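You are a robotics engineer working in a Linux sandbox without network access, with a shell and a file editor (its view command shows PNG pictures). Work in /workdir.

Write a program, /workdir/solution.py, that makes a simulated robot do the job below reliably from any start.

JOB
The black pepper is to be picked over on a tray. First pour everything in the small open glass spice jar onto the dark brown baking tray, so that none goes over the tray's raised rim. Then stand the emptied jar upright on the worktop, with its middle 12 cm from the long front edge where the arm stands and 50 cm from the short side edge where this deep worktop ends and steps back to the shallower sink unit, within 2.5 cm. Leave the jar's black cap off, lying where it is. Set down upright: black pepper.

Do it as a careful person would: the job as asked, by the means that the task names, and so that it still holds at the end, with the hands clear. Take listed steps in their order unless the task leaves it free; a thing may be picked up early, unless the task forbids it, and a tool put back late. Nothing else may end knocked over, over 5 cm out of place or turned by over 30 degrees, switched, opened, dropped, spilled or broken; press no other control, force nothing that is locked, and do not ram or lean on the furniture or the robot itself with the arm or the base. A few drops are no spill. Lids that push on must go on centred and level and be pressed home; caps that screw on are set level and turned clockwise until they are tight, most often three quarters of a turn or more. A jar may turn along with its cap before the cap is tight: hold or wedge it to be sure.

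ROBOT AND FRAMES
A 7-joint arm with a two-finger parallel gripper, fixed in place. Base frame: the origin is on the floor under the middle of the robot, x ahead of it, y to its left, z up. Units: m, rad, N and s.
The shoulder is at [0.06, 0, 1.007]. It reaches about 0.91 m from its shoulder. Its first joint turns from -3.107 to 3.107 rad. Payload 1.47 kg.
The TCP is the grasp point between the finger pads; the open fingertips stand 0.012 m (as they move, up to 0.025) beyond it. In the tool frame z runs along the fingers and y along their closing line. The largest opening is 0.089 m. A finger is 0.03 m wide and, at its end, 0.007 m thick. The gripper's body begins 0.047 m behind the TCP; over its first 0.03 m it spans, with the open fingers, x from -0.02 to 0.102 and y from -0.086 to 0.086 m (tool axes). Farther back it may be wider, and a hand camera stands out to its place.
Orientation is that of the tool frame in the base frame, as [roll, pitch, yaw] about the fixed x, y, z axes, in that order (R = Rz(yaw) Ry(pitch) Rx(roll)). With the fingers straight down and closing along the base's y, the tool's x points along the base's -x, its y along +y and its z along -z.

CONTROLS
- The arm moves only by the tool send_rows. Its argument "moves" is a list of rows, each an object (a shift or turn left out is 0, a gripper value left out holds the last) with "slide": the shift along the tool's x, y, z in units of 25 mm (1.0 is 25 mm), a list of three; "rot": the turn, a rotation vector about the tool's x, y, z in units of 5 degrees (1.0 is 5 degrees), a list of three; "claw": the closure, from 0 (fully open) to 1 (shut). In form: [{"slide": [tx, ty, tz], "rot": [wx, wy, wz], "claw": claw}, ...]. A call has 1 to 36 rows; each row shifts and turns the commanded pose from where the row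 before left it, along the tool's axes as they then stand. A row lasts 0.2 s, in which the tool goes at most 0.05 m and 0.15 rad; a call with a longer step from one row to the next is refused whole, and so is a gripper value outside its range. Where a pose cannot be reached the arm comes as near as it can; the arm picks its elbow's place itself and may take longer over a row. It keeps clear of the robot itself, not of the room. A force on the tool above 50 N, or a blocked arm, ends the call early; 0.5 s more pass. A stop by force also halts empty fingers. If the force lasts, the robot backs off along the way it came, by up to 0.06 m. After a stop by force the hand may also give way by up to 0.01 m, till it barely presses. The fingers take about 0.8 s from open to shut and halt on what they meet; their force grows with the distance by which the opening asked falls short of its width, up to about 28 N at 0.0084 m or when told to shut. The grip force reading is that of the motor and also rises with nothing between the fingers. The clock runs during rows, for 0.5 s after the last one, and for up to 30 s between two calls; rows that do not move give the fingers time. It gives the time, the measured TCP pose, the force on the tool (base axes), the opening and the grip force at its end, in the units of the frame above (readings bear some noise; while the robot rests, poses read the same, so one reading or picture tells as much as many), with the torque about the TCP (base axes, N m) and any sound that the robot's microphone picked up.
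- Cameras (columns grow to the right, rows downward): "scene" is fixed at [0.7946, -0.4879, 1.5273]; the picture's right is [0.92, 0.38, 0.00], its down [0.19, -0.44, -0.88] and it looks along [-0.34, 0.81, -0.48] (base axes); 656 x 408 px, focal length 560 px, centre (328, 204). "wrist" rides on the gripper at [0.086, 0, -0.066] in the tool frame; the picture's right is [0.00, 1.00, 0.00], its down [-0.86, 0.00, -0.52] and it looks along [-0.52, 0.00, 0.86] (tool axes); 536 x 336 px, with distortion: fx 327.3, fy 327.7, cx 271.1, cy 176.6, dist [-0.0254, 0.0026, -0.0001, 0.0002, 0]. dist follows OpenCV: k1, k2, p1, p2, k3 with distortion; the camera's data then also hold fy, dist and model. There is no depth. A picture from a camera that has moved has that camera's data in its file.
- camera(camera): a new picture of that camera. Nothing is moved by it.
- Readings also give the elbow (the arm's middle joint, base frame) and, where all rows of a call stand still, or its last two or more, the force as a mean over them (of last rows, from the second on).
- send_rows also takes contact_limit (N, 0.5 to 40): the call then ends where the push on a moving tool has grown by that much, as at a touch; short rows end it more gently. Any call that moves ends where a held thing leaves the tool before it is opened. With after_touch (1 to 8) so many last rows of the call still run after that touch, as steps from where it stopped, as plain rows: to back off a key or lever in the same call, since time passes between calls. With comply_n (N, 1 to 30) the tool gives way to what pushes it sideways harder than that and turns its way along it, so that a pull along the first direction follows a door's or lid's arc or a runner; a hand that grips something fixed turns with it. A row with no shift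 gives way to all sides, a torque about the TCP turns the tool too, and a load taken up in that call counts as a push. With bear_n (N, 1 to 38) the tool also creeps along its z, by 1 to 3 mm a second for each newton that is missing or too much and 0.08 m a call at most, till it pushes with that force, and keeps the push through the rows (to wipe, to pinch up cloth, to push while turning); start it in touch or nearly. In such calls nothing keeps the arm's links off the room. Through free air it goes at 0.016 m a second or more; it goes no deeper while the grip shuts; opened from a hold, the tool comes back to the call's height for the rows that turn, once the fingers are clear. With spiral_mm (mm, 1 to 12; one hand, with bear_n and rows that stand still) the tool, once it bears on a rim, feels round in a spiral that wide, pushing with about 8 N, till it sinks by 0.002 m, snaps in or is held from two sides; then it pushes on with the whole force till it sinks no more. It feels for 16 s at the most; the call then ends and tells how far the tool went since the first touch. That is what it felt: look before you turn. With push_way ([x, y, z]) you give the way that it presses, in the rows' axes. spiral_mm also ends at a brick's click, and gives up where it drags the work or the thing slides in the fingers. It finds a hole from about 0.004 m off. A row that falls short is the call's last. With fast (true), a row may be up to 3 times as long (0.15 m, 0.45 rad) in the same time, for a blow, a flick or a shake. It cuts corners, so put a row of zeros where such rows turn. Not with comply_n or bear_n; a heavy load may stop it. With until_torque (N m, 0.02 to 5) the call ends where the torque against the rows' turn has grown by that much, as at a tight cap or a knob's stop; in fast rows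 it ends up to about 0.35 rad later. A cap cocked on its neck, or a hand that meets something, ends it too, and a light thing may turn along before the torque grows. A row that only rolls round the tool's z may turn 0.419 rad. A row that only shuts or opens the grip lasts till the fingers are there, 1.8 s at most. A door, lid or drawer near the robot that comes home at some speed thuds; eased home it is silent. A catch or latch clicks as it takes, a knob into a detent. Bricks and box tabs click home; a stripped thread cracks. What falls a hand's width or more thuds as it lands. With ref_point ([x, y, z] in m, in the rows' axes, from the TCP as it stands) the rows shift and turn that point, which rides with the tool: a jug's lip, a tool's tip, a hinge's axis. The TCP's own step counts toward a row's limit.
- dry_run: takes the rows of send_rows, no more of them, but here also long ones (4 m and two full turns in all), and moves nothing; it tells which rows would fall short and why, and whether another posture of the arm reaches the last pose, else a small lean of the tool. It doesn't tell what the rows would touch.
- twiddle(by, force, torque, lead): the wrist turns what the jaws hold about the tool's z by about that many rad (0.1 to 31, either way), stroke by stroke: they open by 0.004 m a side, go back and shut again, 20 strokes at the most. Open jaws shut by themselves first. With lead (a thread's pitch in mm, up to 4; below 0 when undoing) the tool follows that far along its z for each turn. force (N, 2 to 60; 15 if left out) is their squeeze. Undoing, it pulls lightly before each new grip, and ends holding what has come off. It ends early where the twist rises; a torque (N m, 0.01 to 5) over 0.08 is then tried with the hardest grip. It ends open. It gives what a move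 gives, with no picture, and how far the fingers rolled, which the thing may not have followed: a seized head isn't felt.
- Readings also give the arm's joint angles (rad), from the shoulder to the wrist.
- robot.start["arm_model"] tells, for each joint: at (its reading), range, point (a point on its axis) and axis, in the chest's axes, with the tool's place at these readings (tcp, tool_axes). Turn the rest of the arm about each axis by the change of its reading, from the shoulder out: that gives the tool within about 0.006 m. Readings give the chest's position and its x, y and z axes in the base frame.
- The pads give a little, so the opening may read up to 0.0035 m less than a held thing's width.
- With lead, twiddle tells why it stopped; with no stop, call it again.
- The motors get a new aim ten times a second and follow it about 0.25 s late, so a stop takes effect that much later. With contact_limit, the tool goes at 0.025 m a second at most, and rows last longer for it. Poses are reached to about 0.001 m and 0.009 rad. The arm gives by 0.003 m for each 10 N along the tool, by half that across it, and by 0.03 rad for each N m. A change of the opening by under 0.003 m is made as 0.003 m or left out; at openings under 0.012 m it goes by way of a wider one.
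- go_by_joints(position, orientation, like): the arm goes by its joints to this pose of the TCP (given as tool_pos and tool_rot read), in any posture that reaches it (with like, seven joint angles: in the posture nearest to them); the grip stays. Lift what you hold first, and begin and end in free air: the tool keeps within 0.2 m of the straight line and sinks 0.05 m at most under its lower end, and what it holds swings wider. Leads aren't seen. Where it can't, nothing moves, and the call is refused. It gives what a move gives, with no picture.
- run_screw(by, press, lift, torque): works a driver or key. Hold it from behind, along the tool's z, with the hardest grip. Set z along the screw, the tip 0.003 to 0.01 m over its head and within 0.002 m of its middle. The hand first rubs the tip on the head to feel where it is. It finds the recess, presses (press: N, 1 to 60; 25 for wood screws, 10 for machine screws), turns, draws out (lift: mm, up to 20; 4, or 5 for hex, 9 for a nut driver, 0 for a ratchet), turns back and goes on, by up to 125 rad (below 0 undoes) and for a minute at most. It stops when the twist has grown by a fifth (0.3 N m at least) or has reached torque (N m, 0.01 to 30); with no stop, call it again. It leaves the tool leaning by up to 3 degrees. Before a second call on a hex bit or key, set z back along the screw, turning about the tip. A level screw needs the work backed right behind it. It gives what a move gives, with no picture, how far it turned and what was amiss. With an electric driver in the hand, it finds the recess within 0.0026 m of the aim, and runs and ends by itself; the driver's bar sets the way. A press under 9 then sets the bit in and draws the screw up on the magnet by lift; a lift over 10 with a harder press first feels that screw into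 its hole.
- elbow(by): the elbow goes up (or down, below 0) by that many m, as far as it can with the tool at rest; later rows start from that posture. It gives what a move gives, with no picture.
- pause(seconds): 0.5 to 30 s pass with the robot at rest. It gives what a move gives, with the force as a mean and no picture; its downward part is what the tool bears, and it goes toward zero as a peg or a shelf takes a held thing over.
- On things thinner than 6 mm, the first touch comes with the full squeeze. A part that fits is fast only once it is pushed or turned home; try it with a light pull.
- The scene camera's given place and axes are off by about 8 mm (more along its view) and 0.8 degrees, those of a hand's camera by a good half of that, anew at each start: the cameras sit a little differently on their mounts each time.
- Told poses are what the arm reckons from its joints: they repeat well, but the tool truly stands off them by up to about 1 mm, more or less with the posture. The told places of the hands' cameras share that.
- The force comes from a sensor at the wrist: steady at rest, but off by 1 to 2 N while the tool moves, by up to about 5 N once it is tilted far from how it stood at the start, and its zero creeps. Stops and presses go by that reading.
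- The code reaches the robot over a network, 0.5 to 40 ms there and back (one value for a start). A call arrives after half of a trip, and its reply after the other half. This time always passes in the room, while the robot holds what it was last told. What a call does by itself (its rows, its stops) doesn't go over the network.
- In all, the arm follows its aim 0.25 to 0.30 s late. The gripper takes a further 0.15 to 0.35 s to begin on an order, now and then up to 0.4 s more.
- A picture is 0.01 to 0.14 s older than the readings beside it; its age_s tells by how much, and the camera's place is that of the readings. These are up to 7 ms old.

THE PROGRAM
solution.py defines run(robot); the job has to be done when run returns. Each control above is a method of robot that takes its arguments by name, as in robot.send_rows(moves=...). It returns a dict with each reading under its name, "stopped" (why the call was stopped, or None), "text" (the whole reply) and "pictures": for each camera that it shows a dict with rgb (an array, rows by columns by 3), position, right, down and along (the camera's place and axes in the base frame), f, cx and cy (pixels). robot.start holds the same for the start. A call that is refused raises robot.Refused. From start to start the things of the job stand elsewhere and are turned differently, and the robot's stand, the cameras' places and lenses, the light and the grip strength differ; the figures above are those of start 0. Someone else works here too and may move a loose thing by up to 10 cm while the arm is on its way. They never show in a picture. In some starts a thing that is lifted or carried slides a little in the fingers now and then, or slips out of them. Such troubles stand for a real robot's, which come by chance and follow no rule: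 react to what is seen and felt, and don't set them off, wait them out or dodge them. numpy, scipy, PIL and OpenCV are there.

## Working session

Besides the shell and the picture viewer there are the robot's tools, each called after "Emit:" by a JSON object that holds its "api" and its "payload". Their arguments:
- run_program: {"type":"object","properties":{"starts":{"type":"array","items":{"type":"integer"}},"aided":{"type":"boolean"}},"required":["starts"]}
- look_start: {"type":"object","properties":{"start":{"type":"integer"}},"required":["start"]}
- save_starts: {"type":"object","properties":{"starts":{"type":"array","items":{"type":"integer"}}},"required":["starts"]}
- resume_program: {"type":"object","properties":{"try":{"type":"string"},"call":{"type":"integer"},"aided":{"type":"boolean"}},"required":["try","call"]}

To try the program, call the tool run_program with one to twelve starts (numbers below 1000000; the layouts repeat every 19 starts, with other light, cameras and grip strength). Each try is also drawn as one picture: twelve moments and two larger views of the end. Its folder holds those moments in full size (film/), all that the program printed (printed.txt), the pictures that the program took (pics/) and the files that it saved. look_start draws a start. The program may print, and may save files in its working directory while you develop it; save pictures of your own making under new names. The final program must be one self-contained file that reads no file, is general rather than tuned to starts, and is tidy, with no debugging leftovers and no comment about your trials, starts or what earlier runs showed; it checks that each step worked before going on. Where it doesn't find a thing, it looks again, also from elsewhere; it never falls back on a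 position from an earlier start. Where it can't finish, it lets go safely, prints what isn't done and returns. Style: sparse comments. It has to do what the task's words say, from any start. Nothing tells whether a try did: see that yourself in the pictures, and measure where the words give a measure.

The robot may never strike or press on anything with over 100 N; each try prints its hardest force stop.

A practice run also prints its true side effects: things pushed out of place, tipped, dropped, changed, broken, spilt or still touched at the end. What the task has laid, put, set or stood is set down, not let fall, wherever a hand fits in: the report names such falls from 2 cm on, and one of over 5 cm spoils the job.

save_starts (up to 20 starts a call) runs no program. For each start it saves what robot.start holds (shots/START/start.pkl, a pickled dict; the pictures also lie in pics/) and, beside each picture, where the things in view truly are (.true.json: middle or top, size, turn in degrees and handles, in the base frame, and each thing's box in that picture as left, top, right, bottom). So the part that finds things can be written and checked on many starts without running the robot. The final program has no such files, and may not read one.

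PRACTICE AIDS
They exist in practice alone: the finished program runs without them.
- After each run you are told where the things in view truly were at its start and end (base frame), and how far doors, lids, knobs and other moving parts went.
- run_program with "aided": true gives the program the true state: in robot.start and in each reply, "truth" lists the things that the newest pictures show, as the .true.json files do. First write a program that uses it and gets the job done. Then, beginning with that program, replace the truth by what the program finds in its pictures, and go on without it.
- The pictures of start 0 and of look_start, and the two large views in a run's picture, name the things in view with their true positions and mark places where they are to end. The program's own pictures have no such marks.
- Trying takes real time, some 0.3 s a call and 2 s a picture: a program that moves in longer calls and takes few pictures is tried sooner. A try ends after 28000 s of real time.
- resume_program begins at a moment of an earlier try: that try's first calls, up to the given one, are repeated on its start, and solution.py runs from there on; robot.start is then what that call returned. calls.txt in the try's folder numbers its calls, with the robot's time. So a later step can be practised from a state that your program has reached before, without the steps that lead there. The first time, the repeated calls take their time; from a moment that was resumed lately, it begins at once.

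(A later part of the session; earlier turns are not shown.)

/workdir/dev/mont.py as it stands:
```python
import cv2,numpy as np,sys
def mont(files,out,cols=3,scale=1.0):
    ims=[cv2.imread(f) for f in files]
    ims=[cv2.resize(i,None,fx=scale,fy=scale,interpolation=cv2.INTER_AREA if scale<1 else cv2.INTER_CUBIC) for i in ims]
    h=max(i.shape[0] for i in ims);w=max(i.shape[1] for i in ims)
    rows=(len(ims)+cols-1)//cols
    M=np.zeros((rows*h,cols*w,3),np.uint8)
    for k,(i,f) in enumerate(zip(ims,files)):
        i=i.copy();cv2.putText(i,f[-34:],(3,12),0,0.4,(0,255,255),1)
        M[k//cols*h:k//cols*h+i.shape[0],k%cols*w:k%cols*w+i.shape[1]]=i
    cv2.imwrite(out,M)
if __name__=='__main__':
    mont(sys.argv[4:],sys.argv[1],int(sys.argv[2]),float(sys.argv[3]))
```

```bash
cd /workdir; python3 dev/mont.py dev/a.png 2 1.5 runs/002_start1/pics/000_scene.png runs/002_start1/pics/000_wrist.png; cat shots/1/pics/*.true.json; echo;  cat shots/9/pics/*.true.json; for s in 0 1 2 3 4 5; do python3 -c "
import pickle
d=pickle.load(open('shots/$s/start.pkl','rb'))
p=d['pictures']['wrist'];print({a:b for a,b in p.items() if a!='rgb'},d['tool_pos'])
p=d['pictures']['scene'];print(p['f'],p['rgb'].shape)
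print(d['arm_model']['range'])
"; done
```

```text
{"time_s": 0.0, "things": [{"name": "black pepper jar", "centre": [0.482, 0.49, 0.96], "size": [0.043, 0.043, 0.1], "yaw": -155.0, "tilt": 0, "foot_top_z": [0.91, 1.01], "box": [496, 327, 536, 392]}, {"name": "baking tray", "centre": [0.191, 0.726, 0.922], "size": [0.25, 0.33, 0.024], "yaw": -88.0, "tilt": 0, "foot_top_z": [0.91, 0.934], "box": [316, 179, 516, 300]}, {"name": "lid", "centre": [-0.13, 0.4, 0.919], "size": [0.039, 0.039, 0.018], "yaw": 0.0, "tilt": 0, "foot_top_z": [0.91, 0.928], "box": [178, 246, 199, 266]}]}{"time_s": 0.0, "things": [{"name": "black pepper jar", "centre": [0.482, 0.49, 0.96], "size": [0.043, 0.043, 0.1], "yaw": -155.0, "tilt": 0, "foot_top_z": [0.91, 1.01], "box": [352, 270, 388, 329]}, {"name": "baking tray", "centre": [0.191, 0.726, 0.922], "size": [0.25, 0.33, 0.024], "yaw": -88.0, "tilt": 0, "foot_top_z": [0.91, 0.934], "box": [443, 18, 559, 240]}, {"name": "lid", "centre": [-0.13, 0.4, 0.919], "size": [0.039, 0.039, 0.018], "yaw": 0.0, "tilt": 0, "foot_top_z": [0.91, 0.928]}]}
{"time_s": 0.0, "things": [{"name": "black pepper jar", "centre": [0.249, 0.318, 0.96], "size": [0.043, 0.043, 0.1], "yaw": 3.0, "tilt": 0, "foot_top_z": [0.91, 1.01], "box": [288, 192, 306, 232]}, {"name": "baking tray", "centre": [0.478, 0.488, 0.922], "size": [0.25, 0.33, 0.024], "yaw": -129.0, "tilt": 0, "foot_top_z": [0.91, 0.934], "box": [356, 192, 480, 303]}, {"name": "lid", "centre": [0.085, 0.552, 0.919], "size": [0.039, 0.039, 0.018], "yaw": -45.0, "tilt": 0, "foot_top_z": [0.91, 0.928], "box": [321, 148, 335, 161]}, {"name": "top pan unit pan drawer", "centre": [0.268, 0.496, 0.784], "handles": [[0.095, 0.322, 0.803]], "moves": "slides", "axis": [-0.71, -0.71, 0.0], "now": 0.0, "shut_open": [0.0, 0.475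]}]}{"time_s": 0.0, "things": [{"name": "black pepper jar", "centre": [0.249, 0.318, 0.96], "size": [0.043, 0.043, 0.1], "yaw": 3.0, "tilt": 0, "foot_top_z": [0.91, 1.01], "box": [169, 147, 225, 230]}, {"name": "baking tray", "centre": [0.478, 0.488, 0.922], "size": [0.25, 0.33, 0.024], "yaw": -129.0, "tilt": 0, "foot_top_z": [0.91, 0.934], "box": [205, 186, 453, 357]}, {"name": "lid", "centre": [0.085, 0.552, 0.919], "size": [0.039, 0.039, 0.018], "yaw": -45.0, "tilt": 0, "foot_top_z": [0.91, 0.928], "box": [422, -3, 475, 27]}, {"name": "top pan unit pan drawer", "centre": [0.268, 0.496, 0.784], "handles": [[0.095, 0.322, 0.803]], "moves": "slides", "axis": [-0.71, -0.71, 0.0], "now": 0.0, "shut_open": [0.0, 0.475], "box": [193, -4, 216, 25]}]}{'position': array([ 0.2328, -0.0239,  1.361 ]), 'right': array([7.e-04, 1.e+00, 2.e-04]), 'down': array([ 8.543e-01, -8.000e-04,  5.198e-01]), 'along': array([ 5.198e-01, -2.000e-04, -8.543e-01]), 'f': 327.3, 'cx': 271.1, 'cy': 176.6, 'fy': 327.7, 'dist': array([-0.0254,  0.0026, -0.0001,  0.0002,  0.    ]), 'model': 'radial', 'age_s': 0.055} [0.3196, -0.0238, 1.2943]
560.5 (408, 656, 3)
[[-3.05433, 3.05433], [-2.02458, 2.05949], [-3.05433, 3.05433], [-0.05236, 3.15905], [-3.05433, 3.05433], [-1.65806, 3.10669], [-3.05433, 3.05433]]
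{'position': array([-0.0157,  0.3131,  1.3531]), 'right': array([5.0e-04, 1.0e+00, 2.7e-03]), 'down': array([ 0.8555, -0.0018,  0.5178]), 'along': array([ 0.5178,  0.002 , -0.8555]), 'f': 327.3, 'cx': 271.1, 'cy': 176.6, 'fy': 327.7, 'dist': array([-0.0254,  0.0026, -0.0001,  0.0002,  0.    ]), 'model': 'radial', 'age_s': 0.109} [0.0706, 0.3129, 1.2863]
560.5 (408, 656, 3)
[[-3.05433, 3.05433], [-2.02458, 2.05949], [-3.05433, 3.05433], [-0.05236, 3.15905], [-3.05433, 3.05433], [-1.65806, 3.10669], [-3.05433, 3.05433]]
{'position': array([0.2715, 0.0399, 1.3469]), 'right': array([-5.e-04,  1.e+00, -4.e-04]), 'down': array([8.561e-01, 7.000e-04, 5.169e-01]), 'along': array([ 5.169e-01, -1.000e-04, -8.561e-01]), 'f': 327.3, 'cx': 271.1, 'cy': 176.6, 'fy': 327.7, 'dist': array([-0.0254,  0.0026, -0.0001,  0.0002,  0.    ]), 'model': 'radial', 'age_s': 0.02} [0.3578, 0.0397, 1.2799]
560.5 (408, 656, 3)
[[-3.05433, 3.05433], [-2.02458, 2.05949], [-3.05433, 3.05433], [-0.05236, 3.15905], [-3.05433, 3.05433], [-1.65806, 3.10669], [-3.05433, 3.05433]]
{'position': array([ 0.1538, -0.2125,  1.3495]), 'right': array([-1.e-03,  1.e+00,  5.e-04]), 'down': array([8.569e-01, 5.000e-04, 5.154e-01]), 'along': array([ 0.5154,  0.0009, -0.8569]), 'f': 327.3, 'cx': 271.1, 'cy': 176.6, 'fy': 327.7, 'dist': array([-0.0254,  0.0026, -0.0001,  0.0002,  0.    ]), 'model': 'radial', 'age_s': 0.134} [0.2396, -0.2123, 1.2824]
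560.5 (408, 656, 3)
[[-3.05433, 3.05433], [-2.02458, 2.05949], [-3.05433, 3.05433], [-0.05236, 3.15905], [-3.05433, 3.05433], [-1.65806, 3.10669], [-3.05433, 3.05433]]
{'position': array([ 0.2187, -0.0962,  1.3593]), 'right': array([-0.0039,  1.    ,  0.0013]), 'down': array([0.8547, 0.0027, 0.5192]), 'along': array([ 0.5192,  0.0032, -0.8547]), 'f': 327.3, 'cx': 271.1, 'cy': 176.6, 'fy': 327.7, 'dist': array([-0.0254,  0.0026, -0.0001,  0.0002,  0.    ]), 'model': 'radial', 'age_s': 0.063} [0.3051, -0.096, 1.2929]
560.5 (408, 656, 3)
[[-3.05433, 3.05433], [-2.02458, 2.05949], [-3.05433, 3.05433], [-0.05236, 3.15905], [-3.05433, 3.05433], [-1.65806, 3.10669], [-3.05433, 3.05433]]
{'position': array([-0.0588, -0.3902,  1.288 ]), 'right': array([-9.e-04,  1.e+00,  3.e-04]), 'down': array([8.564e-01, 6.000e-04, 5.164e-01]), 'along': array([ 5.164e-01,  8.000e-04, -8.564e-01]), 'f': 327.3, 'cx': 271.1, 'cy': 176.6, 'fy': 327.7, 'dist': array([-0.0254,  0.0026, -0.0001,  0.0002,  0.    ]), 'model': 'radial', 'age_s': 0.031} [0.0278, -0.3906, 1.2212]
560.5 (408, 656, 3)
[[-3.05433, 3.05433], [-2.02458, 2.05949], [-3.05433, 3.05433], [-0.05236, 3.15905], [-3.05433, 3.05433], [-1.65806, 3.10669], [-3.05433, 3.05433]]
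```

View /workdir/dev/a.png

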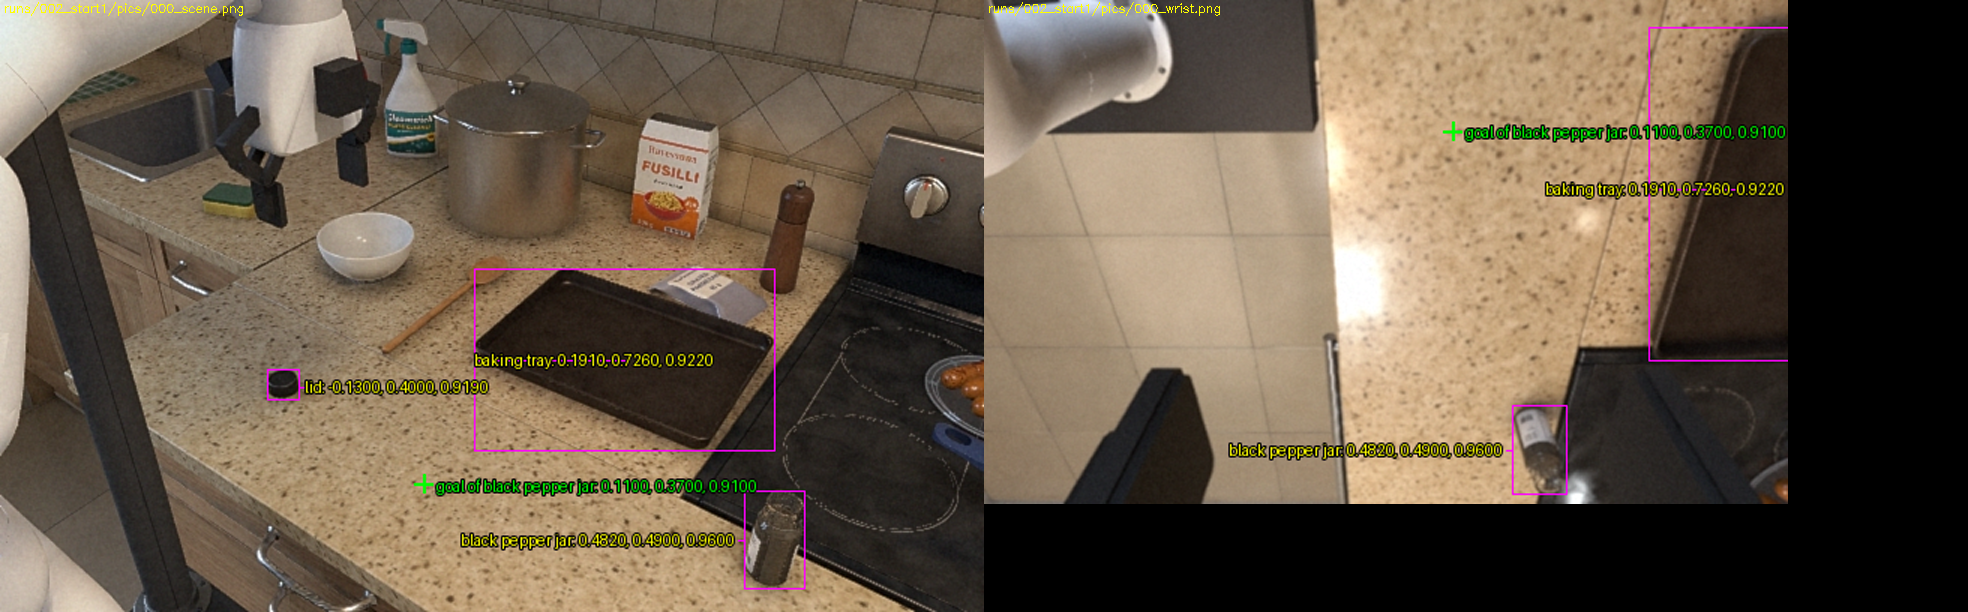

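```bash
cd /workdir; cat > dev/gt.py <<'E'
import json,pickle,numpy as np
def things(s):
    T={}
    for c in('scene','wrist'):
        for t in json.load(open(f'/workdir/shots/{s}/pics/000_{c}.true.json'))['things']: T[t['name']]=t
    return T
def start(s): return pickle.load(open(f'/workdir/shots/{s}/start.pkl','rb'))
def frame(s):
    s%=19
    T=things(s)
    if 'front ledge' in T:
        L=T['front ledge'];a=np.radians(L['yaw']);u=np.array([np.cos(a),np.sin(a)]);v=np.array([-u[1],u[0]])
        return np.array(L['top'][:2])-1.19*u-0.14*v,u,v
    if 'lid' in T:
        a=np.radians(T['lid']['yaw']);u=np.array([np.cos(a),np.sin(a)]);v=np.array([-u[1],u[0]])
        return np.array(T['lid']['centre'][:2])-0.26*u-0.15*v,u,v
    return {2:(np.array([0.329,0.117])-0.44*np.array([.7071,-.7071])-0.015*np.array([.7071,.7071]),np.array([.7071,-.7071]),np.array([.7071,.7071])),
            5:(np.array([0.258,-0.187])-0.44*np.array([-.7071,-.7071])-0.015*np.array([.7071,-.7071]),np.array([-.7071,-.7071]),np.array([.7071,-.7071]))}[s]
if __name__=='__main__':
  for s in range(19):
    c,u,v=frame(s);T=things(s);d=start(s)
    f=lambda p:np.round([(np.array(p[:2])-c)@u,(np.array(p[:2])-c)@v],3)
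    S=np.array([.06,0]);g=c+.5*u+.12*v
    D=lambda p:round(float(np.linalg.norm(np.array(p[:2])-S)),3)
    print(s,round(np.degrees(np.arctan2(v[1],v[0]))),'goal',g.round(3),'rob',f(S),'jar',f(T['black pepper jar']['centre']),'tray',f(T['baking tray']['centre']),'lid',f(T['lid']['centre']) if 'lid' in T else None,'tool',f(d['tool_pos']),'dist',D(T['black pepper jar']['centre']),D(T['baking tray']['centre']),D(g))
E
python3 dev/gt.py
python3 - <<'E'
import cv2,numpy as np
out=[]
for s,(x0,y0,x1,y1) in [(2,(40,40,240,270)),(4,(300,0,500,250)),(17,(110,0,310,220)),(19,(130,0,330,200))]:
    im=cv2.imread(f'/workdir/shots/{s}/pics/000_scene.png')[y0:y1,x0:x1]
    im=cv2.resize(im,None,fx=2.4,fy=2.4,interpolation=cv2.INTER_CUBIC)
    c=np.zeros((600,480,3),np.uint8);c[:im.shape[0],:im.shape[1]]=im;out.append(c)
cv2.imwrite('/workdir/dev/a.png',np.hstack(out))
E
```

```text
0 45 goal [0.41  0.184] rob [ 0.382 -0.257] jar [0.739 0.228] tray [0.508 0.458] lid None tool [ 0.583 -0.091] dist 0.602 0.727 0.395
1 90 goal [0.11 0.37] rob [ 0.45 -0.25] jar [0.872 0.24 ] tray [0.581 0.476] lid [0.26 0.15] tool [0.461 0.063] dist 0.647 0.738 0.373
2 45 goal [0.446 0.149] rob [ 0.333 -0.258] jar [0.381 0.12 ] tray [0.547 0.488] lid None tool [ 0.515 -0.019] dist 0.381 0.776 0.413
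3 0 goal [ 0.37 -0.11] rob [ 0.39 -0.19] jar [0.62  0.163] tray [0.507 0.405] lid None tool [ 0.602 -0.01 ] dist 0.421 0.606 0.329
4 -45 goal [ 0.361 -0.233] rob [ 0.548 -0.257] jar [0.606 0.144] tray [0.508 0.458] lid [0.26  0.151] tool [ 0.443 -0.016] dist 0.406 0.717 0.38
5 -45 goal [ 0.29  -0.304] rob [ 0.448 -0.257] jar [0.627 0.227] tray [0.54  0.429] lid None tool [ 0.747 -0.004] dist 0.516 0.693 0.381
6 45 goal [0.339 0.255] rob [ 0.483 -0.257] jar [0.58  0.145] tray [0.557 0.429] lid None tool [ 0.696 -0.107] dist 0.414 0.691 0.378
7 45 goal [0.41  0.326] rob [ 0.483 -0.358] jar [0.886 0.122] tray [0.479 0.398] lid None tool [ 0.698 -0.105] dist 0.626 0.756 0.478
8 45 goal [0.446 0.149] rob [ 0.332 -0.258] jar [0.606 0.03 ] tray [0.522 0.41 ] lid None tool [ 0.596 -0.056] dist 0.397 0.695 0.414
9 45 goal [0.233 0.361] rob [ 0.633 -0.258] jar [0.541 0.101] tray [0.583 0.383] lid [0.26 0.15] tool [0.414 0.09 ] dist 0.37 0.643 0.401
10 45 goal [0.34  0.255] rob [ 0.482 -0.258] jar [0.471 0.25 ] tray [0.508 0.457] lid None tool [ 0.717 -0.004] dist 0.508 0.716 0.379
11 -45 goal [ 0.29  -0.304] rob [ 0.448 -0.257] jar [0.486 0.225] tray [0.508 0.458] lid None tool [0.739 0.052] dist 0.484 0.718 0.381
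12 45 goal [0.446 0.291] rob [ 0.433 -0.359] jar [0.472 0.053] tray [0.563 0.407] lid None tool [ 0.708 -0.172] dist 0.413 0.776 0.483
13 0 goal [ 0.37 -0.11] rob [ 0.39 -0.19] jar [0.827 0.017] tray [0.574 0.426] lid None tool [ 0.681 -0.117] dist 0.484 0.643 0.329
14 45 goal [0.233 0.361] rob [ 0.633 -0.257] jar [0.455 0.115] tray [0.62  0.443] lid None tool [ 0.81  -0.014] dist 0.413 0.7 0.4
15 45 goal [0.41  0.255] rob [ 0.433 -0.308] jar [0.529 0.071] tray [0.58  0.395] lid None tool [ 0.657 -0.173] dist 0.391 0.718 0.433
16 45 goal [0.446 0.29 ] rob [ 0.432 -0.358] jar [0.749 0.18 ] tray [0.508 0.457] lid None tool [ 0.729 -0.205] dist 0.625 0.819 0.483
17 45 goal [0.445 0.219] rob [ 0.382 -0.307] jar [0.484 0.094] tray [0.631 0.443] lid [0.26 0.15] tool [0.407 0.05 ] dist 0.414 0.79 0.443
18 45 goal [0.446 0.22 ] rob [ 0.382 -0.308] jar [0.696 0.066] tray [0.549 0.443] lid [0.26  0.149] tool [ 0.288 -0.035] dist 0.488 0.77 0.444
```

View /workdir/dev/a.png

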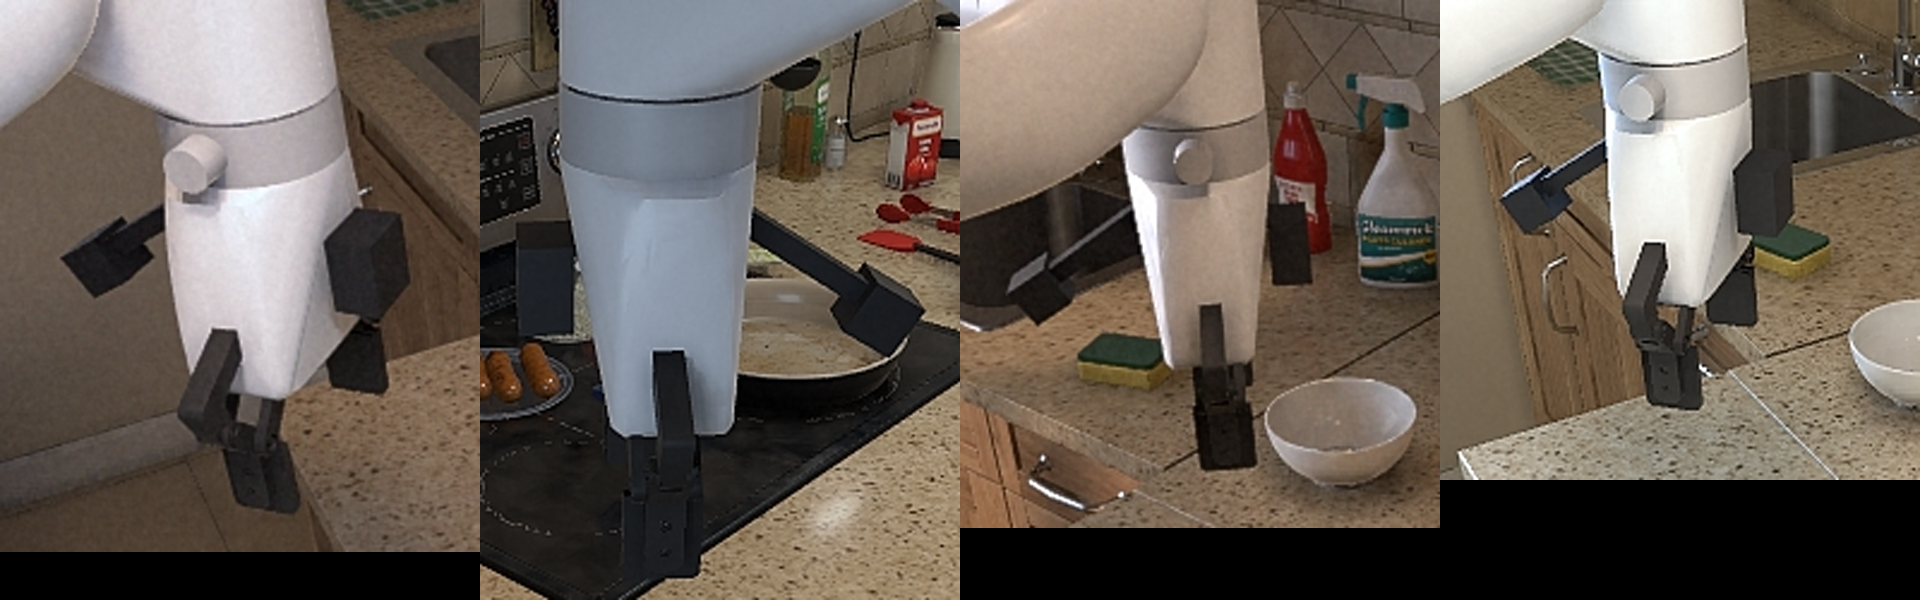

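Emit:
{"api": "look_start", "payload": {"start": 2}}

```text
time_s: 0.0
tool_pos: [0.3578, 0.0397, 1.2799]
tool_rot: [-3.141, 0.0, 3.141]
contact_force: [0.0, 0.0, 0.0]
ft_torque: [0.0, 0.0, 0.0]
width: 0.0889
grasp_force: 0.0
joint angles: [1.264, -0.487, -0.623, 1.405, -0.326, 2.119, -2.618]
elbow: [0.0591, -0.1039, 1.2859]
chest position: [0.0001, 0.0, 1.0069]
chest axes: [[1.0, 0.0004, 0.0], [-0.0004, 1.0, 0.0], [0.0, 0.0, 1.0]]
pictures: runs/003_start2/pics/000_scene.png, runs/003_start2/pics/000_wrist.png
```

Emit:
{"api": "look_start", "payload": {"start": 5}}

```text
time_s: 0.0
tool_pos: [0.0278, -0.3906, 1.2212]
tool_rot: [3.141, 0.0, -3.141]
contact_force: [0.0, 0.0, 0.0]
ft_torque: [0.0, 0.0, 0.0]
width: 0.089
grasp_force: 0.1
joint angles: [-1.644, -0.161, -0.007, 1.47, -0.002, 1.833, 1.491]
elbow: [0.0591, -0.0051, 1.3051]
chest position: [0.0001, -0.0002, 1.007]
chest axes: [[1.0, 0.0002, 0.0], [-0.0002, 1.0, 0.0], [0.0, 0.0, 1.0]]
pictures: runs/004_start5/pics/000_scene.png, runs/004_start5/pics/000_wrist.png
```

```bash
cd /workdir; python3 dev/mont.py dev/a.png 2 1 runs/003_start2/pics/000_scene.png runs/004_start5/pics/000_scene.png
python3 - <<'E'
import sys;sys.path.insert(0,'/workdir/dev')
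import gt,numpy as np
d=gt.start(4);p=d['pictures']['scene']
# side view of the hand, cut with the tool's y=0 plane
def bp(x,y):
    x=300+(x-480)/2.4;y=y/2.4
    r=p['along']+(x-p['cx'])/p['f']*p['right']+(y-p['cy'])/p['f']*p['down']
    t=(d['tool_pos'][1]-p['position'][1])/r[1]
    q=p['position']+t*r-np.array(d['tool_pos'])
    return np.round([-q[0],-q[2]],3)
for n,xy in dict(blockTL=(518,222),blockBL=(520,330),camfar=(922,310),camlow=(890,352),flangeL=(562,90),flangeR=(758,90),bodyL=(610,430),bodyR=(735,430),tip=(660,575)).items(): print(n,bp(*xy))
E
```

```text
blockTL [-0.045 -0.12 ]
blockBL [-0.045 -0.074]
camfar [ 0.121 -0.08 ]
camlow [ 0.11  -0.061]
flangeL [-0.028 -0.171]
flangeR [ 0.045 -0.17 ]
bodyL [-0.007 -0.027]
bodyR [ 0.047 -0.025]
tip [0.018 0.049]
```

View /workdir/dev/a.png

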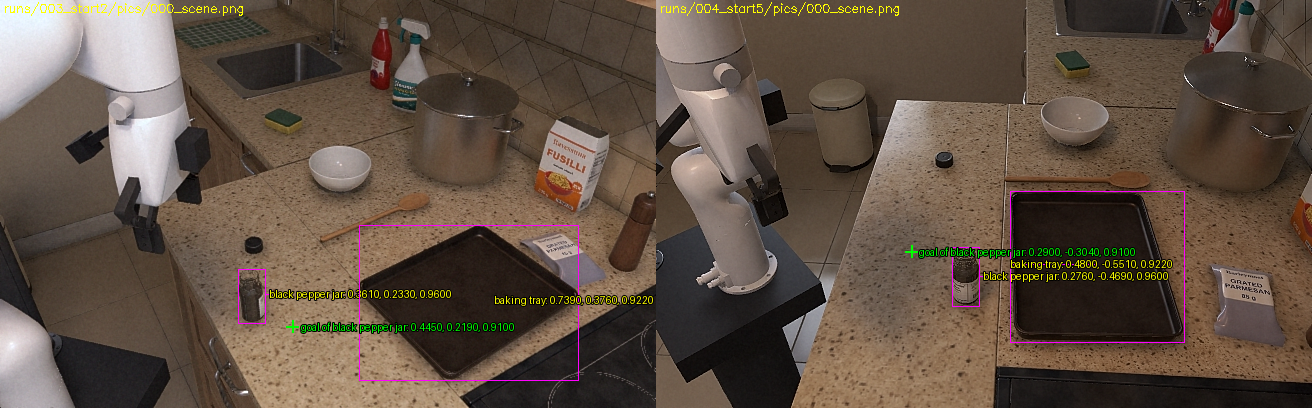

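```bash
cd /workdir; sed -i 's/return {2:(np.array(\[0.329,0.117\])/return {2:(np.array([0.329,0.188])/' dev/gt.py
cat > dev/base.py <<'E'
import numpy as np
import cv2
from scipy.spatial.transform import Rotation as Rot

UP = np.array([0.0, 0.0, 1.0])


def turn(axis, angle):
    x, y, z = axis
    K = np.array([[0, -z, y], [z, 0, -x], [-y, x, 0]])
    return np.eye(3) + np.sin(angle) * K + (1 - np.cos(angle)) * K @ K


def rotvec(R):
    return Rot.from_matrix(R).as_rotvec()


def heading(angle):
    return np.array([np.cos(angle), np.sin(angle), 0.0])


def hand_axes(azimuth, dip):
    """Tool axes with the fingers toward azimuth, dip below level, camera on top."""
    z = np.cos(dip) * heading(azimuth) - np.sin(dip) * UP
    x = np.sin(dip) * heading(azimuth) + np.cos(dip) * UP
    return np.column_stack([x, np.cross(z, x), z])


class Chain:
    def __init__(self, start):
        m = start["arm_model"]
        origin, C = np.array(start["chest position"]), np.array(start["chest axes"]).T
        self.at = np.array(m["at"])
        self.low, self.high = np.array(m["range"]).T
        self.points = np.array(m["point"]) @ C.T + origin
        axes = np.array(m["axis"]) @ C.T
        self.axes = axes / np.linalg.norm(axes, axis=1)[:, None]
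        self.tcp = C @ np.array(m["tcp"]) + origin
        self.R = Rot.from_matrix(C @ np.array(m["tool_axes"]).T).as_matrix()
        self.shoulder = self.points[1]

    def forward(self, q):
        R, t = np.eye(3), np.zeros(3)
        points, axes = np.zeros((7, 3)), np.zeros((7, 3))
        for i in range(7):
            points[i], axes[i] = R @ self.points[i] + t, R @ self.axes[i]
            R = R @ turn(self.axes[i], q[i] - self.at[i])
            t = points[i] - R @ self.points[i]
        return R @ self.tcp + t, R @ self.R, points, axes

    def solve(self, p, R, q, steps=40):
        q = np.array(q, float)
        for _ in range(steps):
            P, A, points, axes = self.forward(q)
            err = np.r_[p - P, 0.3 * rotvec(R @ A.T)]
            if np.linalg.norm(err) < 5e-4:
                return q
            J = np.vstack([np.cross(axes, P - points).T, 0.3 * axes.T])
            dq = J.T @ np.linalg.solve(J @ J.T + 1e-4 * np.eye(6), err)
            q = np.clip(q + dq * min(1.0, 0.4 / np.abs(dq).max()), self.low + 0.03, self.high - 0.03)
        return None


class Arm:
    def __init__(self, robot):
        self.robot = robot
        self.chain = Chain(robot.start)
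        self.note(robot.start)

    def note(self, reply):
        self.last = reply
        self.p = np.array(reply["tool_pos"])
        self.R = Rot.from_euler("xyz", reply["tool_rot"]).as_matrix()
        self.q = np.array(reply["joint angles"])
        self.width = reply["width"]
        return reply

    def rows(self, poses):
        p, R, rows = self.p, self.R, []
        for P, A in poses:
            rows.append({"slide": (R.T @ (P - p) / 0.025).tolist(), "rot": (np.degrees(rotvec(R.T @ A)) / 5).tolist()})
            p, R = P, A
        return rows

    def line(self, p, R, step=0.03, swing=0.1, start=None):
        p0, R0 = start or (self.p, self.R)
        w = rotvec(R @ R0.T)
        n = max(1, int(np.ceil(max(np.linalg.norm(p - p0) / step, np.linalg.norm(w) / swing))))
        return [(p0 + (p - p0) * k / n, Rot.from_rotvec(w * k / n).as_matrix() @ R0) for k in range(1, n + 1)]

    def follow(self, poses, **kw):
        for i in range(0, len(poses), 36):
            r = self.note(self.robot.send_rows(moves=self.rows(poses[i:i + 36]), **kw))
            if r["stopped"]:
                break
        return r

    def move(self, p, R=None, step=0.03, swing=0.1, **kw):
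        return self.follow(self.line(np.array(p), self.R if R is None else R, step, swing), **kw)

    def claw(self, c):
        return self.note(self.robot.send_rows(moves=[{"claw": c}]))

    def joints(self, p, R, like):
        return self.note(self.robot.go_by_joints(position=list(map(float, p)), orientation=Rot.from_matrix(R).as_euler("xyz").tolist(), like=list(map(float, like))))
E
cat > dev/k1.py <<'E'
import sys;sys.path.insert(0,'/workdir/dev')
from base import *
import gt
np.set_printoptions(precision=2,suppress=True,linewidth=200)
ch=Chain(gt.start(0))
P,A,pts,ax=ch.forward(np.zeros(7));print(P,A,pts,ax,sep='\n')
for s in (1,3,6):
    d=gt.start(s);P,A,_,_=ch.forward(np.array(d['joint angles']));print((P-d['tool_pos'])*1000)
rng=np.random.default_rng(0)
for r,da in [(0.6,0),(0.45,0),(0.4,60),(0.33,80)]:
    print('r',r,'da',da)
    p=np.array([0.06+r,0,0.965]);R=hand_axes(np.radians(da),np.radians(25))
    out=[]
    for k in range(60):
        q=ch.solve(p,R,rng.uniform(ch.low,ch.high)*0.8)
        if q is None: continue
        _,_,pts,_=ch.forward(q)
        if pts[3,2]>1.15: out.append(np.r_[q,pts[3],pts[4]])
    out=np.array(out);print(out[np.argsort(-out[:,9])][:10])
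E
python3 dev/k1.py
```

```text
[-0.04  0.    1.89]
[[-1.  0. -0.]
 [-0. -1.  0.]
 [-0.  0.  1.]]
[[ 0.06  0.    1.01]
 [ 0.06  0.    1.01]
 [ 0.06  0.    1.3 ]
 [ 0.11 -0.    1.3 ]
 [ 0.03  0.    1.64]
 [ 0.03  0.    1.64]
 [-0.04  0.    1.74]]
[[ 0.  0.  1.]
 [-0.  1.  0.]
 [-0. -0.  1.]
 [-0.  1. -0.]
 [-0. -0.  1.]
 [-0.  1. -0.]
 [-0.  0.  1.]]
[-0.    0.43  0.25]
[0.5  0.04 0.11]
[ 0.44  0.17 -0.07]
r 0.6 da 0
[[ 0.67  0.17 -0.66  2.11  3.    0.24 -2.9   0.15  0.03  1.29  0.47  0.02  1.14]
 [-0.21  0.27  0.24  2.43  0.07 -0.69 -0.1   0.19 -0.01  1.28  0.4   0.01  1.  ]
 [ 2.71 -0.29 -2.64  2.43  0.16 -0.7  -0.23  0.19 -0.03  1.27  0.4   0.02  1.  ]
 [-2.7  -0.3   2.63  2.43 -0.16 -0.7   0.24  0.19  0.03  1.27  0.41 -0.02  1.  ]
 [ 0.75  0.39 -0.89  2.41 -0.33 -0.73  0.48  0.19  0.07  1.27  0.41 -0.04  1.01]
 [ 0.79  0.41 -0.95  2.41 -0.36 -0.74  0.53  0.19  0.07  1.26  0.41 -0.04  1.01]
 [ 2.33 -0.42 -2.17  2.41  0.37 -0.74 -0.55  0.19 -0.08  1.26  0.41  0.04  1.01]
 [-1.32  0.48  1.33  2.17 -2.63  0.36  2.23  0.15 -0.13  1.26  0.46 -0.06  1.11]
 [ 0.82  0.43 -0.99  2.41 -0.38 -0.74  0.57  0.19  0.08  1.26  0.41 -0.04  1.01]
 [ 2.28 -0.46 -2.1   2.4   0.41 -0.75 -0.62  0.19 -0.09  1.26  0.41  0.04  1.01]]
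r 0.45 da 0
[[-0.12 -0.12  0.11  2.96 -0.02 -0.83  0.02  0.08  0.    1.3   0.25 -0.    1.  ]
 [ 3.02  0.12 -3.02  2.96 -0.02 -0.83  0.02  0.08  0.    1.3   0.25 -0.    1.  ]
 [ 0.2  -0.12 -0.19  2.96  0.03 -0.83 -0.03  0.08 -0.01  1.3   0.25  0.    1.  ]
 [-0.37 -0.13  0.35  2.96 -0.05 -0.83  0.06  0.08  0.01  1.3   0.25 -0.01  1.  ]
 [ 0.48 -0.13 -0.45  2.96  0.07 -0.83 -0.09  0.08 -0.02  1.3   0.25  0.01  1.  ]
 [-2.55  0.14  2.58  2.95  0.09 -0.83 -0.11  0.08 -0.02  1.3   0.25  0.01  1.  ]
 [-2.45  0.15  2.5   2.95  0.11 -0.84 -0.14  0.08 -0.03  1.3   0.25  0.01  1.  ]
 [ 0.71 -0.15 -0.67  2.95  0.12 -0.84 -0.14  0.08 -0.03  1.3   0.25  0.01  1.  ]
 [-0.73 -0.15  0.68  2.95 -0.12 -0.84  0.14  0.08  0.03  1.3   0.25 -0.01  1.  ]
 [ 0.73 -0.15 -0.68  2.95  0.12 -0.84 -0.15  0.08 -0.03  1.3   0.25  0.01  1.  ]]
r 0.4 da 60
[[ 2.73  0.2   3.02  2.56  1.24  1.25 -2.31  0.05 -0.    1.3   0.31 -0.15  1.12]
 [ 2.36  0.2  -2.91  2.55  1.27  1.31 -2.33  0.06  0.01  1.3   0.31 -0.15  1.12]
 [-0.82 -0.2   0.27  2.55  1.28  1.32 -2.33  0.06  0.02  1.3   0.31 -0.15  1.12]
 [-0.07 -0.22 -0.44  2.56  1.2   1.19 -2.29  0.04 -0.02  1.3   0.31 -0.15  1.11]
 [-1.03 -0.22  0.48  2.55  1.3   1.36 -2.34  0.07  0.03  1.3   0.31 -0.15  1.12]
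 [ 0.31 -0.29 -0.79  2.57  1.13  1.08 -2.25  0.02 -0.05  1.3   0.31 -0.15  1.11]
 [ 2.38 -0.35 -3.02  2.26 -1.93 -1.23  0.58  0.17 -0.1   1.27  0.37 -0.24  1.01]
 [-0.45  0.35 -0.22  2.27 -1.87 -1.32  0.54  0.19 -0.08  1.26  0.37 -0.24  1.01]
 [-0.84  0.35  0.2   2.25 -1.95 -1.21  0.59  0.17 -0.1   1.26  0.37 -0.24  1.01]
 [-0.85  0.35  0.21  2.25 -1.96 -1.21  0.59  0.17 -0.1   1.26  0.37 -0.24  1.01]]
r 0.33 da 80
[[ 2.61  0.14  3.02  2.48  0.93  1.56 -2.44  0.07 -0.01  1.3   0.31 -0.19  1.12]
 [-1.36 -0.18  0.68  2.47  0.99  1.67 -2.5   0.09  0.02  1.3   0.31 -0.19  1.12]
 [-1.52 -0.21  0.83  2.47  1.01  1.7  -2.52  0.1   0.03  1.3   0.31 -0.19  1.13]
 [ 1.55  0.23 -2.24  2.46  1.02  1.72 -2.53  0.1   0.03  1.3   0.31 -0.19  1.13]
 [ 1.33  0.31 -2.05  2.46  1.06  1.8  -2.57  0.12  0.05  1.29  0.32 -0.19  1.13]
 [ 0.53 -0.36 -1.11  2.51  0.75  1.34 -2.27  0.01 -0.08  1.29  0.3  -0.19  1.11]
 [-1.89 -0.37  1.16  2.45  1.09  1.85 -2.59  0.13  0.07  1.29  0.32 -0.19  1.13]
 [-1.94 -0.41  1.19  2.45  1.11  1.89 -2.61  0.14  0.07  1.28  0.32 -0.19  1.13]
 [-0.83  0.4   0.19  2.17 -2.25 -1.4   0.54  0.18 -0.11  1.26  0.38 -0.25  1.01]
 [-2.4   0.64  1.86  2.54  0.53  1.17 -2.07 -0.03 -0.15  1.25  0.29 -0.19  1.1 ]]
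```

```bash
cd /workdir; cat > dev/e1.py <<'E'

def run(robot):
    np.set_printoptions(precision=3, suppress=True, linewidth=200)
    arm = Arm(robot); ch = arm.chain
    print(robot.start["truth"])
    T = {t["name"]: t for t in robot.start["truth"]["things"]} if isinstance(robot.start["truth"], dict) else {t["name"]: t for t in robot.start["truth"]}
    jar = np.array(T["black pepper jar"]["centre"]); tray = np.array(T["baking tray"]["centre"])
    S = ch.shoulder
    def az(p): return np.arctan2(p[1] - S[1], p[0] - S[0])
    def show(n, r=None):
        r = r or arm.last
        print(n, r["time_s"], r["stopped"], arm.p, arm.q, r["contact_force"], r["ft_torque"], r["width"], r["grasp_force"], list(r["pictures"]) if "pictures" in r else None)
        for t in r.get("truth", []): print("     ", t)
    dip = np.radians(25)
    R = hand_axes(az(jar) + np.radians(45), dip)
    g = jar + [0, 0, -0.005]
    pre = g - 0.10 * R[:, 2]
    hi = pre + [0, 0, 0.12]
    q = ch.solve(hi, R, [az(jar) - 0.4, 0, 0, 2.2, 1.6, 1.0, -2.3]); print(q)
    arm.joints(hi, R, q); show("hi"); print(arm.last["text"], arm.last.keys())
    robot.camera(camera="wrist"); robot.camera(camera="scene")
    r = robot.dry_run(moves=arm.rows([(pre, R), (g, R)])); print(r)
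    arm.move(pre, R); show("pre"); print(arm.last["text"])
    arm.move(g, R, step=0.012); show("g")
    arm.claw(1.0); show("closed")
    show("p", robot.pause(seconds=0.5))
    arm.move(g + [0, 0, 0.06], R, step=0.01); show("lift")
    show("p", robot.pause(seconds=0.5))
    d = tray - S; d[2] = 0; d /= np.linalg.norm(d)
    P = tray - 0.05 * d; P[2] = 1.035
    Rp = hand_axes(az(P) + np.radians(35), np.radians(10))
    arm.move(P, Rp, step=0.02); show("over")
    for a in (45, 70, 85, 100, 115, 130, 150, 170):
        arm.move(P, turn(Rp[:, 2], np.radians(a)) @ Rp, swing=0.05); show(a)
        show("p", robot.pause(seconds=1.0))
        robot.camera(camera="scene")
    arm.move(P, turn(Rp[:, 2], np.radians(90)) @ Rp)
    arm.move(P, Rp); show("back")
    show("p", robot.pause(seconds=0.5))
    G = np.array([0.41, 0.184, 1.0])
    Rg = hand_axes(az(G) + np.radians(65), dip)
    arm.move(G, Rg); show("goal")
    arm.move(G - [0, 0, 0.07], Rg, step=0.004, contact_limit=3); show("down")
    arm.claw(0.0); show("open")
    arm.move(arm.p - 0.1 * Rg[:, 2], step=0.015); show("out")
    arm.move(arm.p + [0, 0, 0.1]); show("up")
E
cat dev/base.py dev/e1.py > solution.py
```

```text
(no output)
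```

Emit:
{"api": "run_program", "payload": {"starts": [0], "aided": true}}

```text
start 0: the program ran to its end; ended at 66 s after 43 calls; force stops 0; side effects: none; picture: runs/005_start0/film.png
truly, at the start (base frame, m): black pepper jar middle [0.655, 0.091, 0.96], turned -33.0 degrees; baking tray middle [0.655, 0.417, 0.922], turned -45.0 degrees; front ledge top [0.912, -0.29, 0.91], turned -45.0 degrees
truly, at the end (base frame, m): black pepper jar middle [0.41, 0.184, 0.96], turned 6.0 degrees; baking tray middle [0.655, 0.417, 0.922], turned -45.0 degrees; lid middle [0.261, 0.375, 0.919], turned -45.0 degrees; top pan unit pan drawer middle [0.445, 0.319, 0.784], slid to 0.0 (shut 0.0, open 0.475)
truly, parts that move: oven mode dial turns from 0 (shut) to 270 (open) degrees: 0 at the start, 0 to 0 on the way, 0 at the end; top pan unit pan drawer slides from 0 (shut) to 475 (open) mm: 0 at the start, 0 to 0 on the way, 0 at the end; middle pan unit pan drawer slides from 0 (shut) to 475 (open) mm: 0 at the start, 0 to 0 on the way, 0 at the end
, 0.184, 0.96], 'size': [0.043, 0.043, 0.1], 'yaw': 6.0, 'tilt': 0, 'foot_top_z': [0.91, 1.01]}
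      {'name': 'baking tray', 'centre': [0.655, 0.417, 0.922], 'size': [0.25, 0.33, 0.024], 'yaw': -45.0, 'tilt': 0, 'foot_top_z': [0.91, 0.934]}
      {'name': 'top pan unit pan drawer', 'centre': [0.445, 0.319, 0.784], 'handles': [[0.271, 0.146, 0.803]], 'moves': 'slides', 'axis': [-0.71, -0.71, 0.0], 'now': 0.0, 'shut_open': [0.0, 0.475]}
      {'name': 'lid', 'centre': [0.261, 0.375, 0.919], 'size': [0.039, 0.039, 0.018], 'yaw': -45.0, 'tilt': 0, 'foot_top_z': [0.91, 0.928]}
      {'name': 'wooden spoon', 'centre': [0.495, 0.538, 0.918], 'size': [0.299, 0.048, 0.016], 'yaw': 47.0, 'tilt': 0, 'foot_top_z': [0.91, 0.926], 'handles': [[0.454, 0.494, 0.916]]}
      {'name': 'middle pan unit pan drawer', 'centre': [0.44, 0.314, 0.543], 'handles': [[0.271, 0.146, 0.699]], 'moves': 'slides', 'axis': [-0.71, -0.71, 0.0], 'now': 0.0, 'shut_open': [0.0, 0.475]}
out 64.8 None [0.415 0.093 0.997] [-0.239 -0.133 -0.099  2.382  0.988  1.562 -2.332] [-0.3, -0.5, -1.1] [0.17, 0.01, -0.05] 0.0889 0.1 []
      {'name': 'black pepper jar', 'centre': [0.41, 0.184, 0.96], 'size': [0.043, 0.043, 0.1], 'yaw': 6.0, 'tilt': 0, 'foot_top_z': [0.91, 1.01]}
      {'name': 'baking tray', 'centre': [0.655, 0.417, 0.922], 'size': [0.25, 0.33, 0.024], 'yaw': -45.0, 'tilt': 0, 'foot_top_z': [0.91, 0.934]}
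      {'name': 'top pan unit pan drawer', 'centre': [0.445, 0.319, 0.784], 'handles': [[0.271, 0.146, 0.803]], 'moves': 'slides', 'axis': [-0.71, -0.71, 0.0], 'now': 0.0, 'shut_open': [0.0, 0.475]}
      {'name': 'lid', 'centre': [0.261, 0.375, 0.919], 'size': [0.039, 0.039, 0.018], 'yaw': -45.0, 'tilt': 0, 'foot_top_z': [0.91, 0.928]}
up 66.2 None [0.414 0.093 1.098] [-0.237 -0.262 -0.117  2.241  0.979  1.712 -2.108] [-0.4, -0.6, -1.0] [0.17, -0.01, -0.06] 0.0889 0.1 []
      {'name': 'black pepper jar', 'centre': [0.41, 0.184, 0.96], 'size': [0.043, 0.043, 0.1], 'yaw': 6.0, 'tilt': 0, 'foot_top_z': [0.91, 1.01]}
      {'name': 'baking tray', 'centre': [0.655, 0.417, 0.922], 'size': [0.25, 0.33, 0.024], 'yaw': -45.0, 'tilt': 0, 'foot_top_z': [0.91, 0.934]}
      {'name': 'lid', 'centre': [0.261, 0.375, 0.919], 'size': [0.039, 0.039, 0.018], 'yaw': -45.0, 'tilt': 0, 'foot_top_z': [0.91, 0.928]}
      {'name': 'top pan unit pan drawer', 'centre': [0.445, 0.319, 0.784], 'handles': [[0.271, 0.146, 0.803]], 'moves': 'slides', 'axis': [-0.71, -0.71, 0.0], 'now': 0.0, 'shut_open': [0.0, 0.475]}
```

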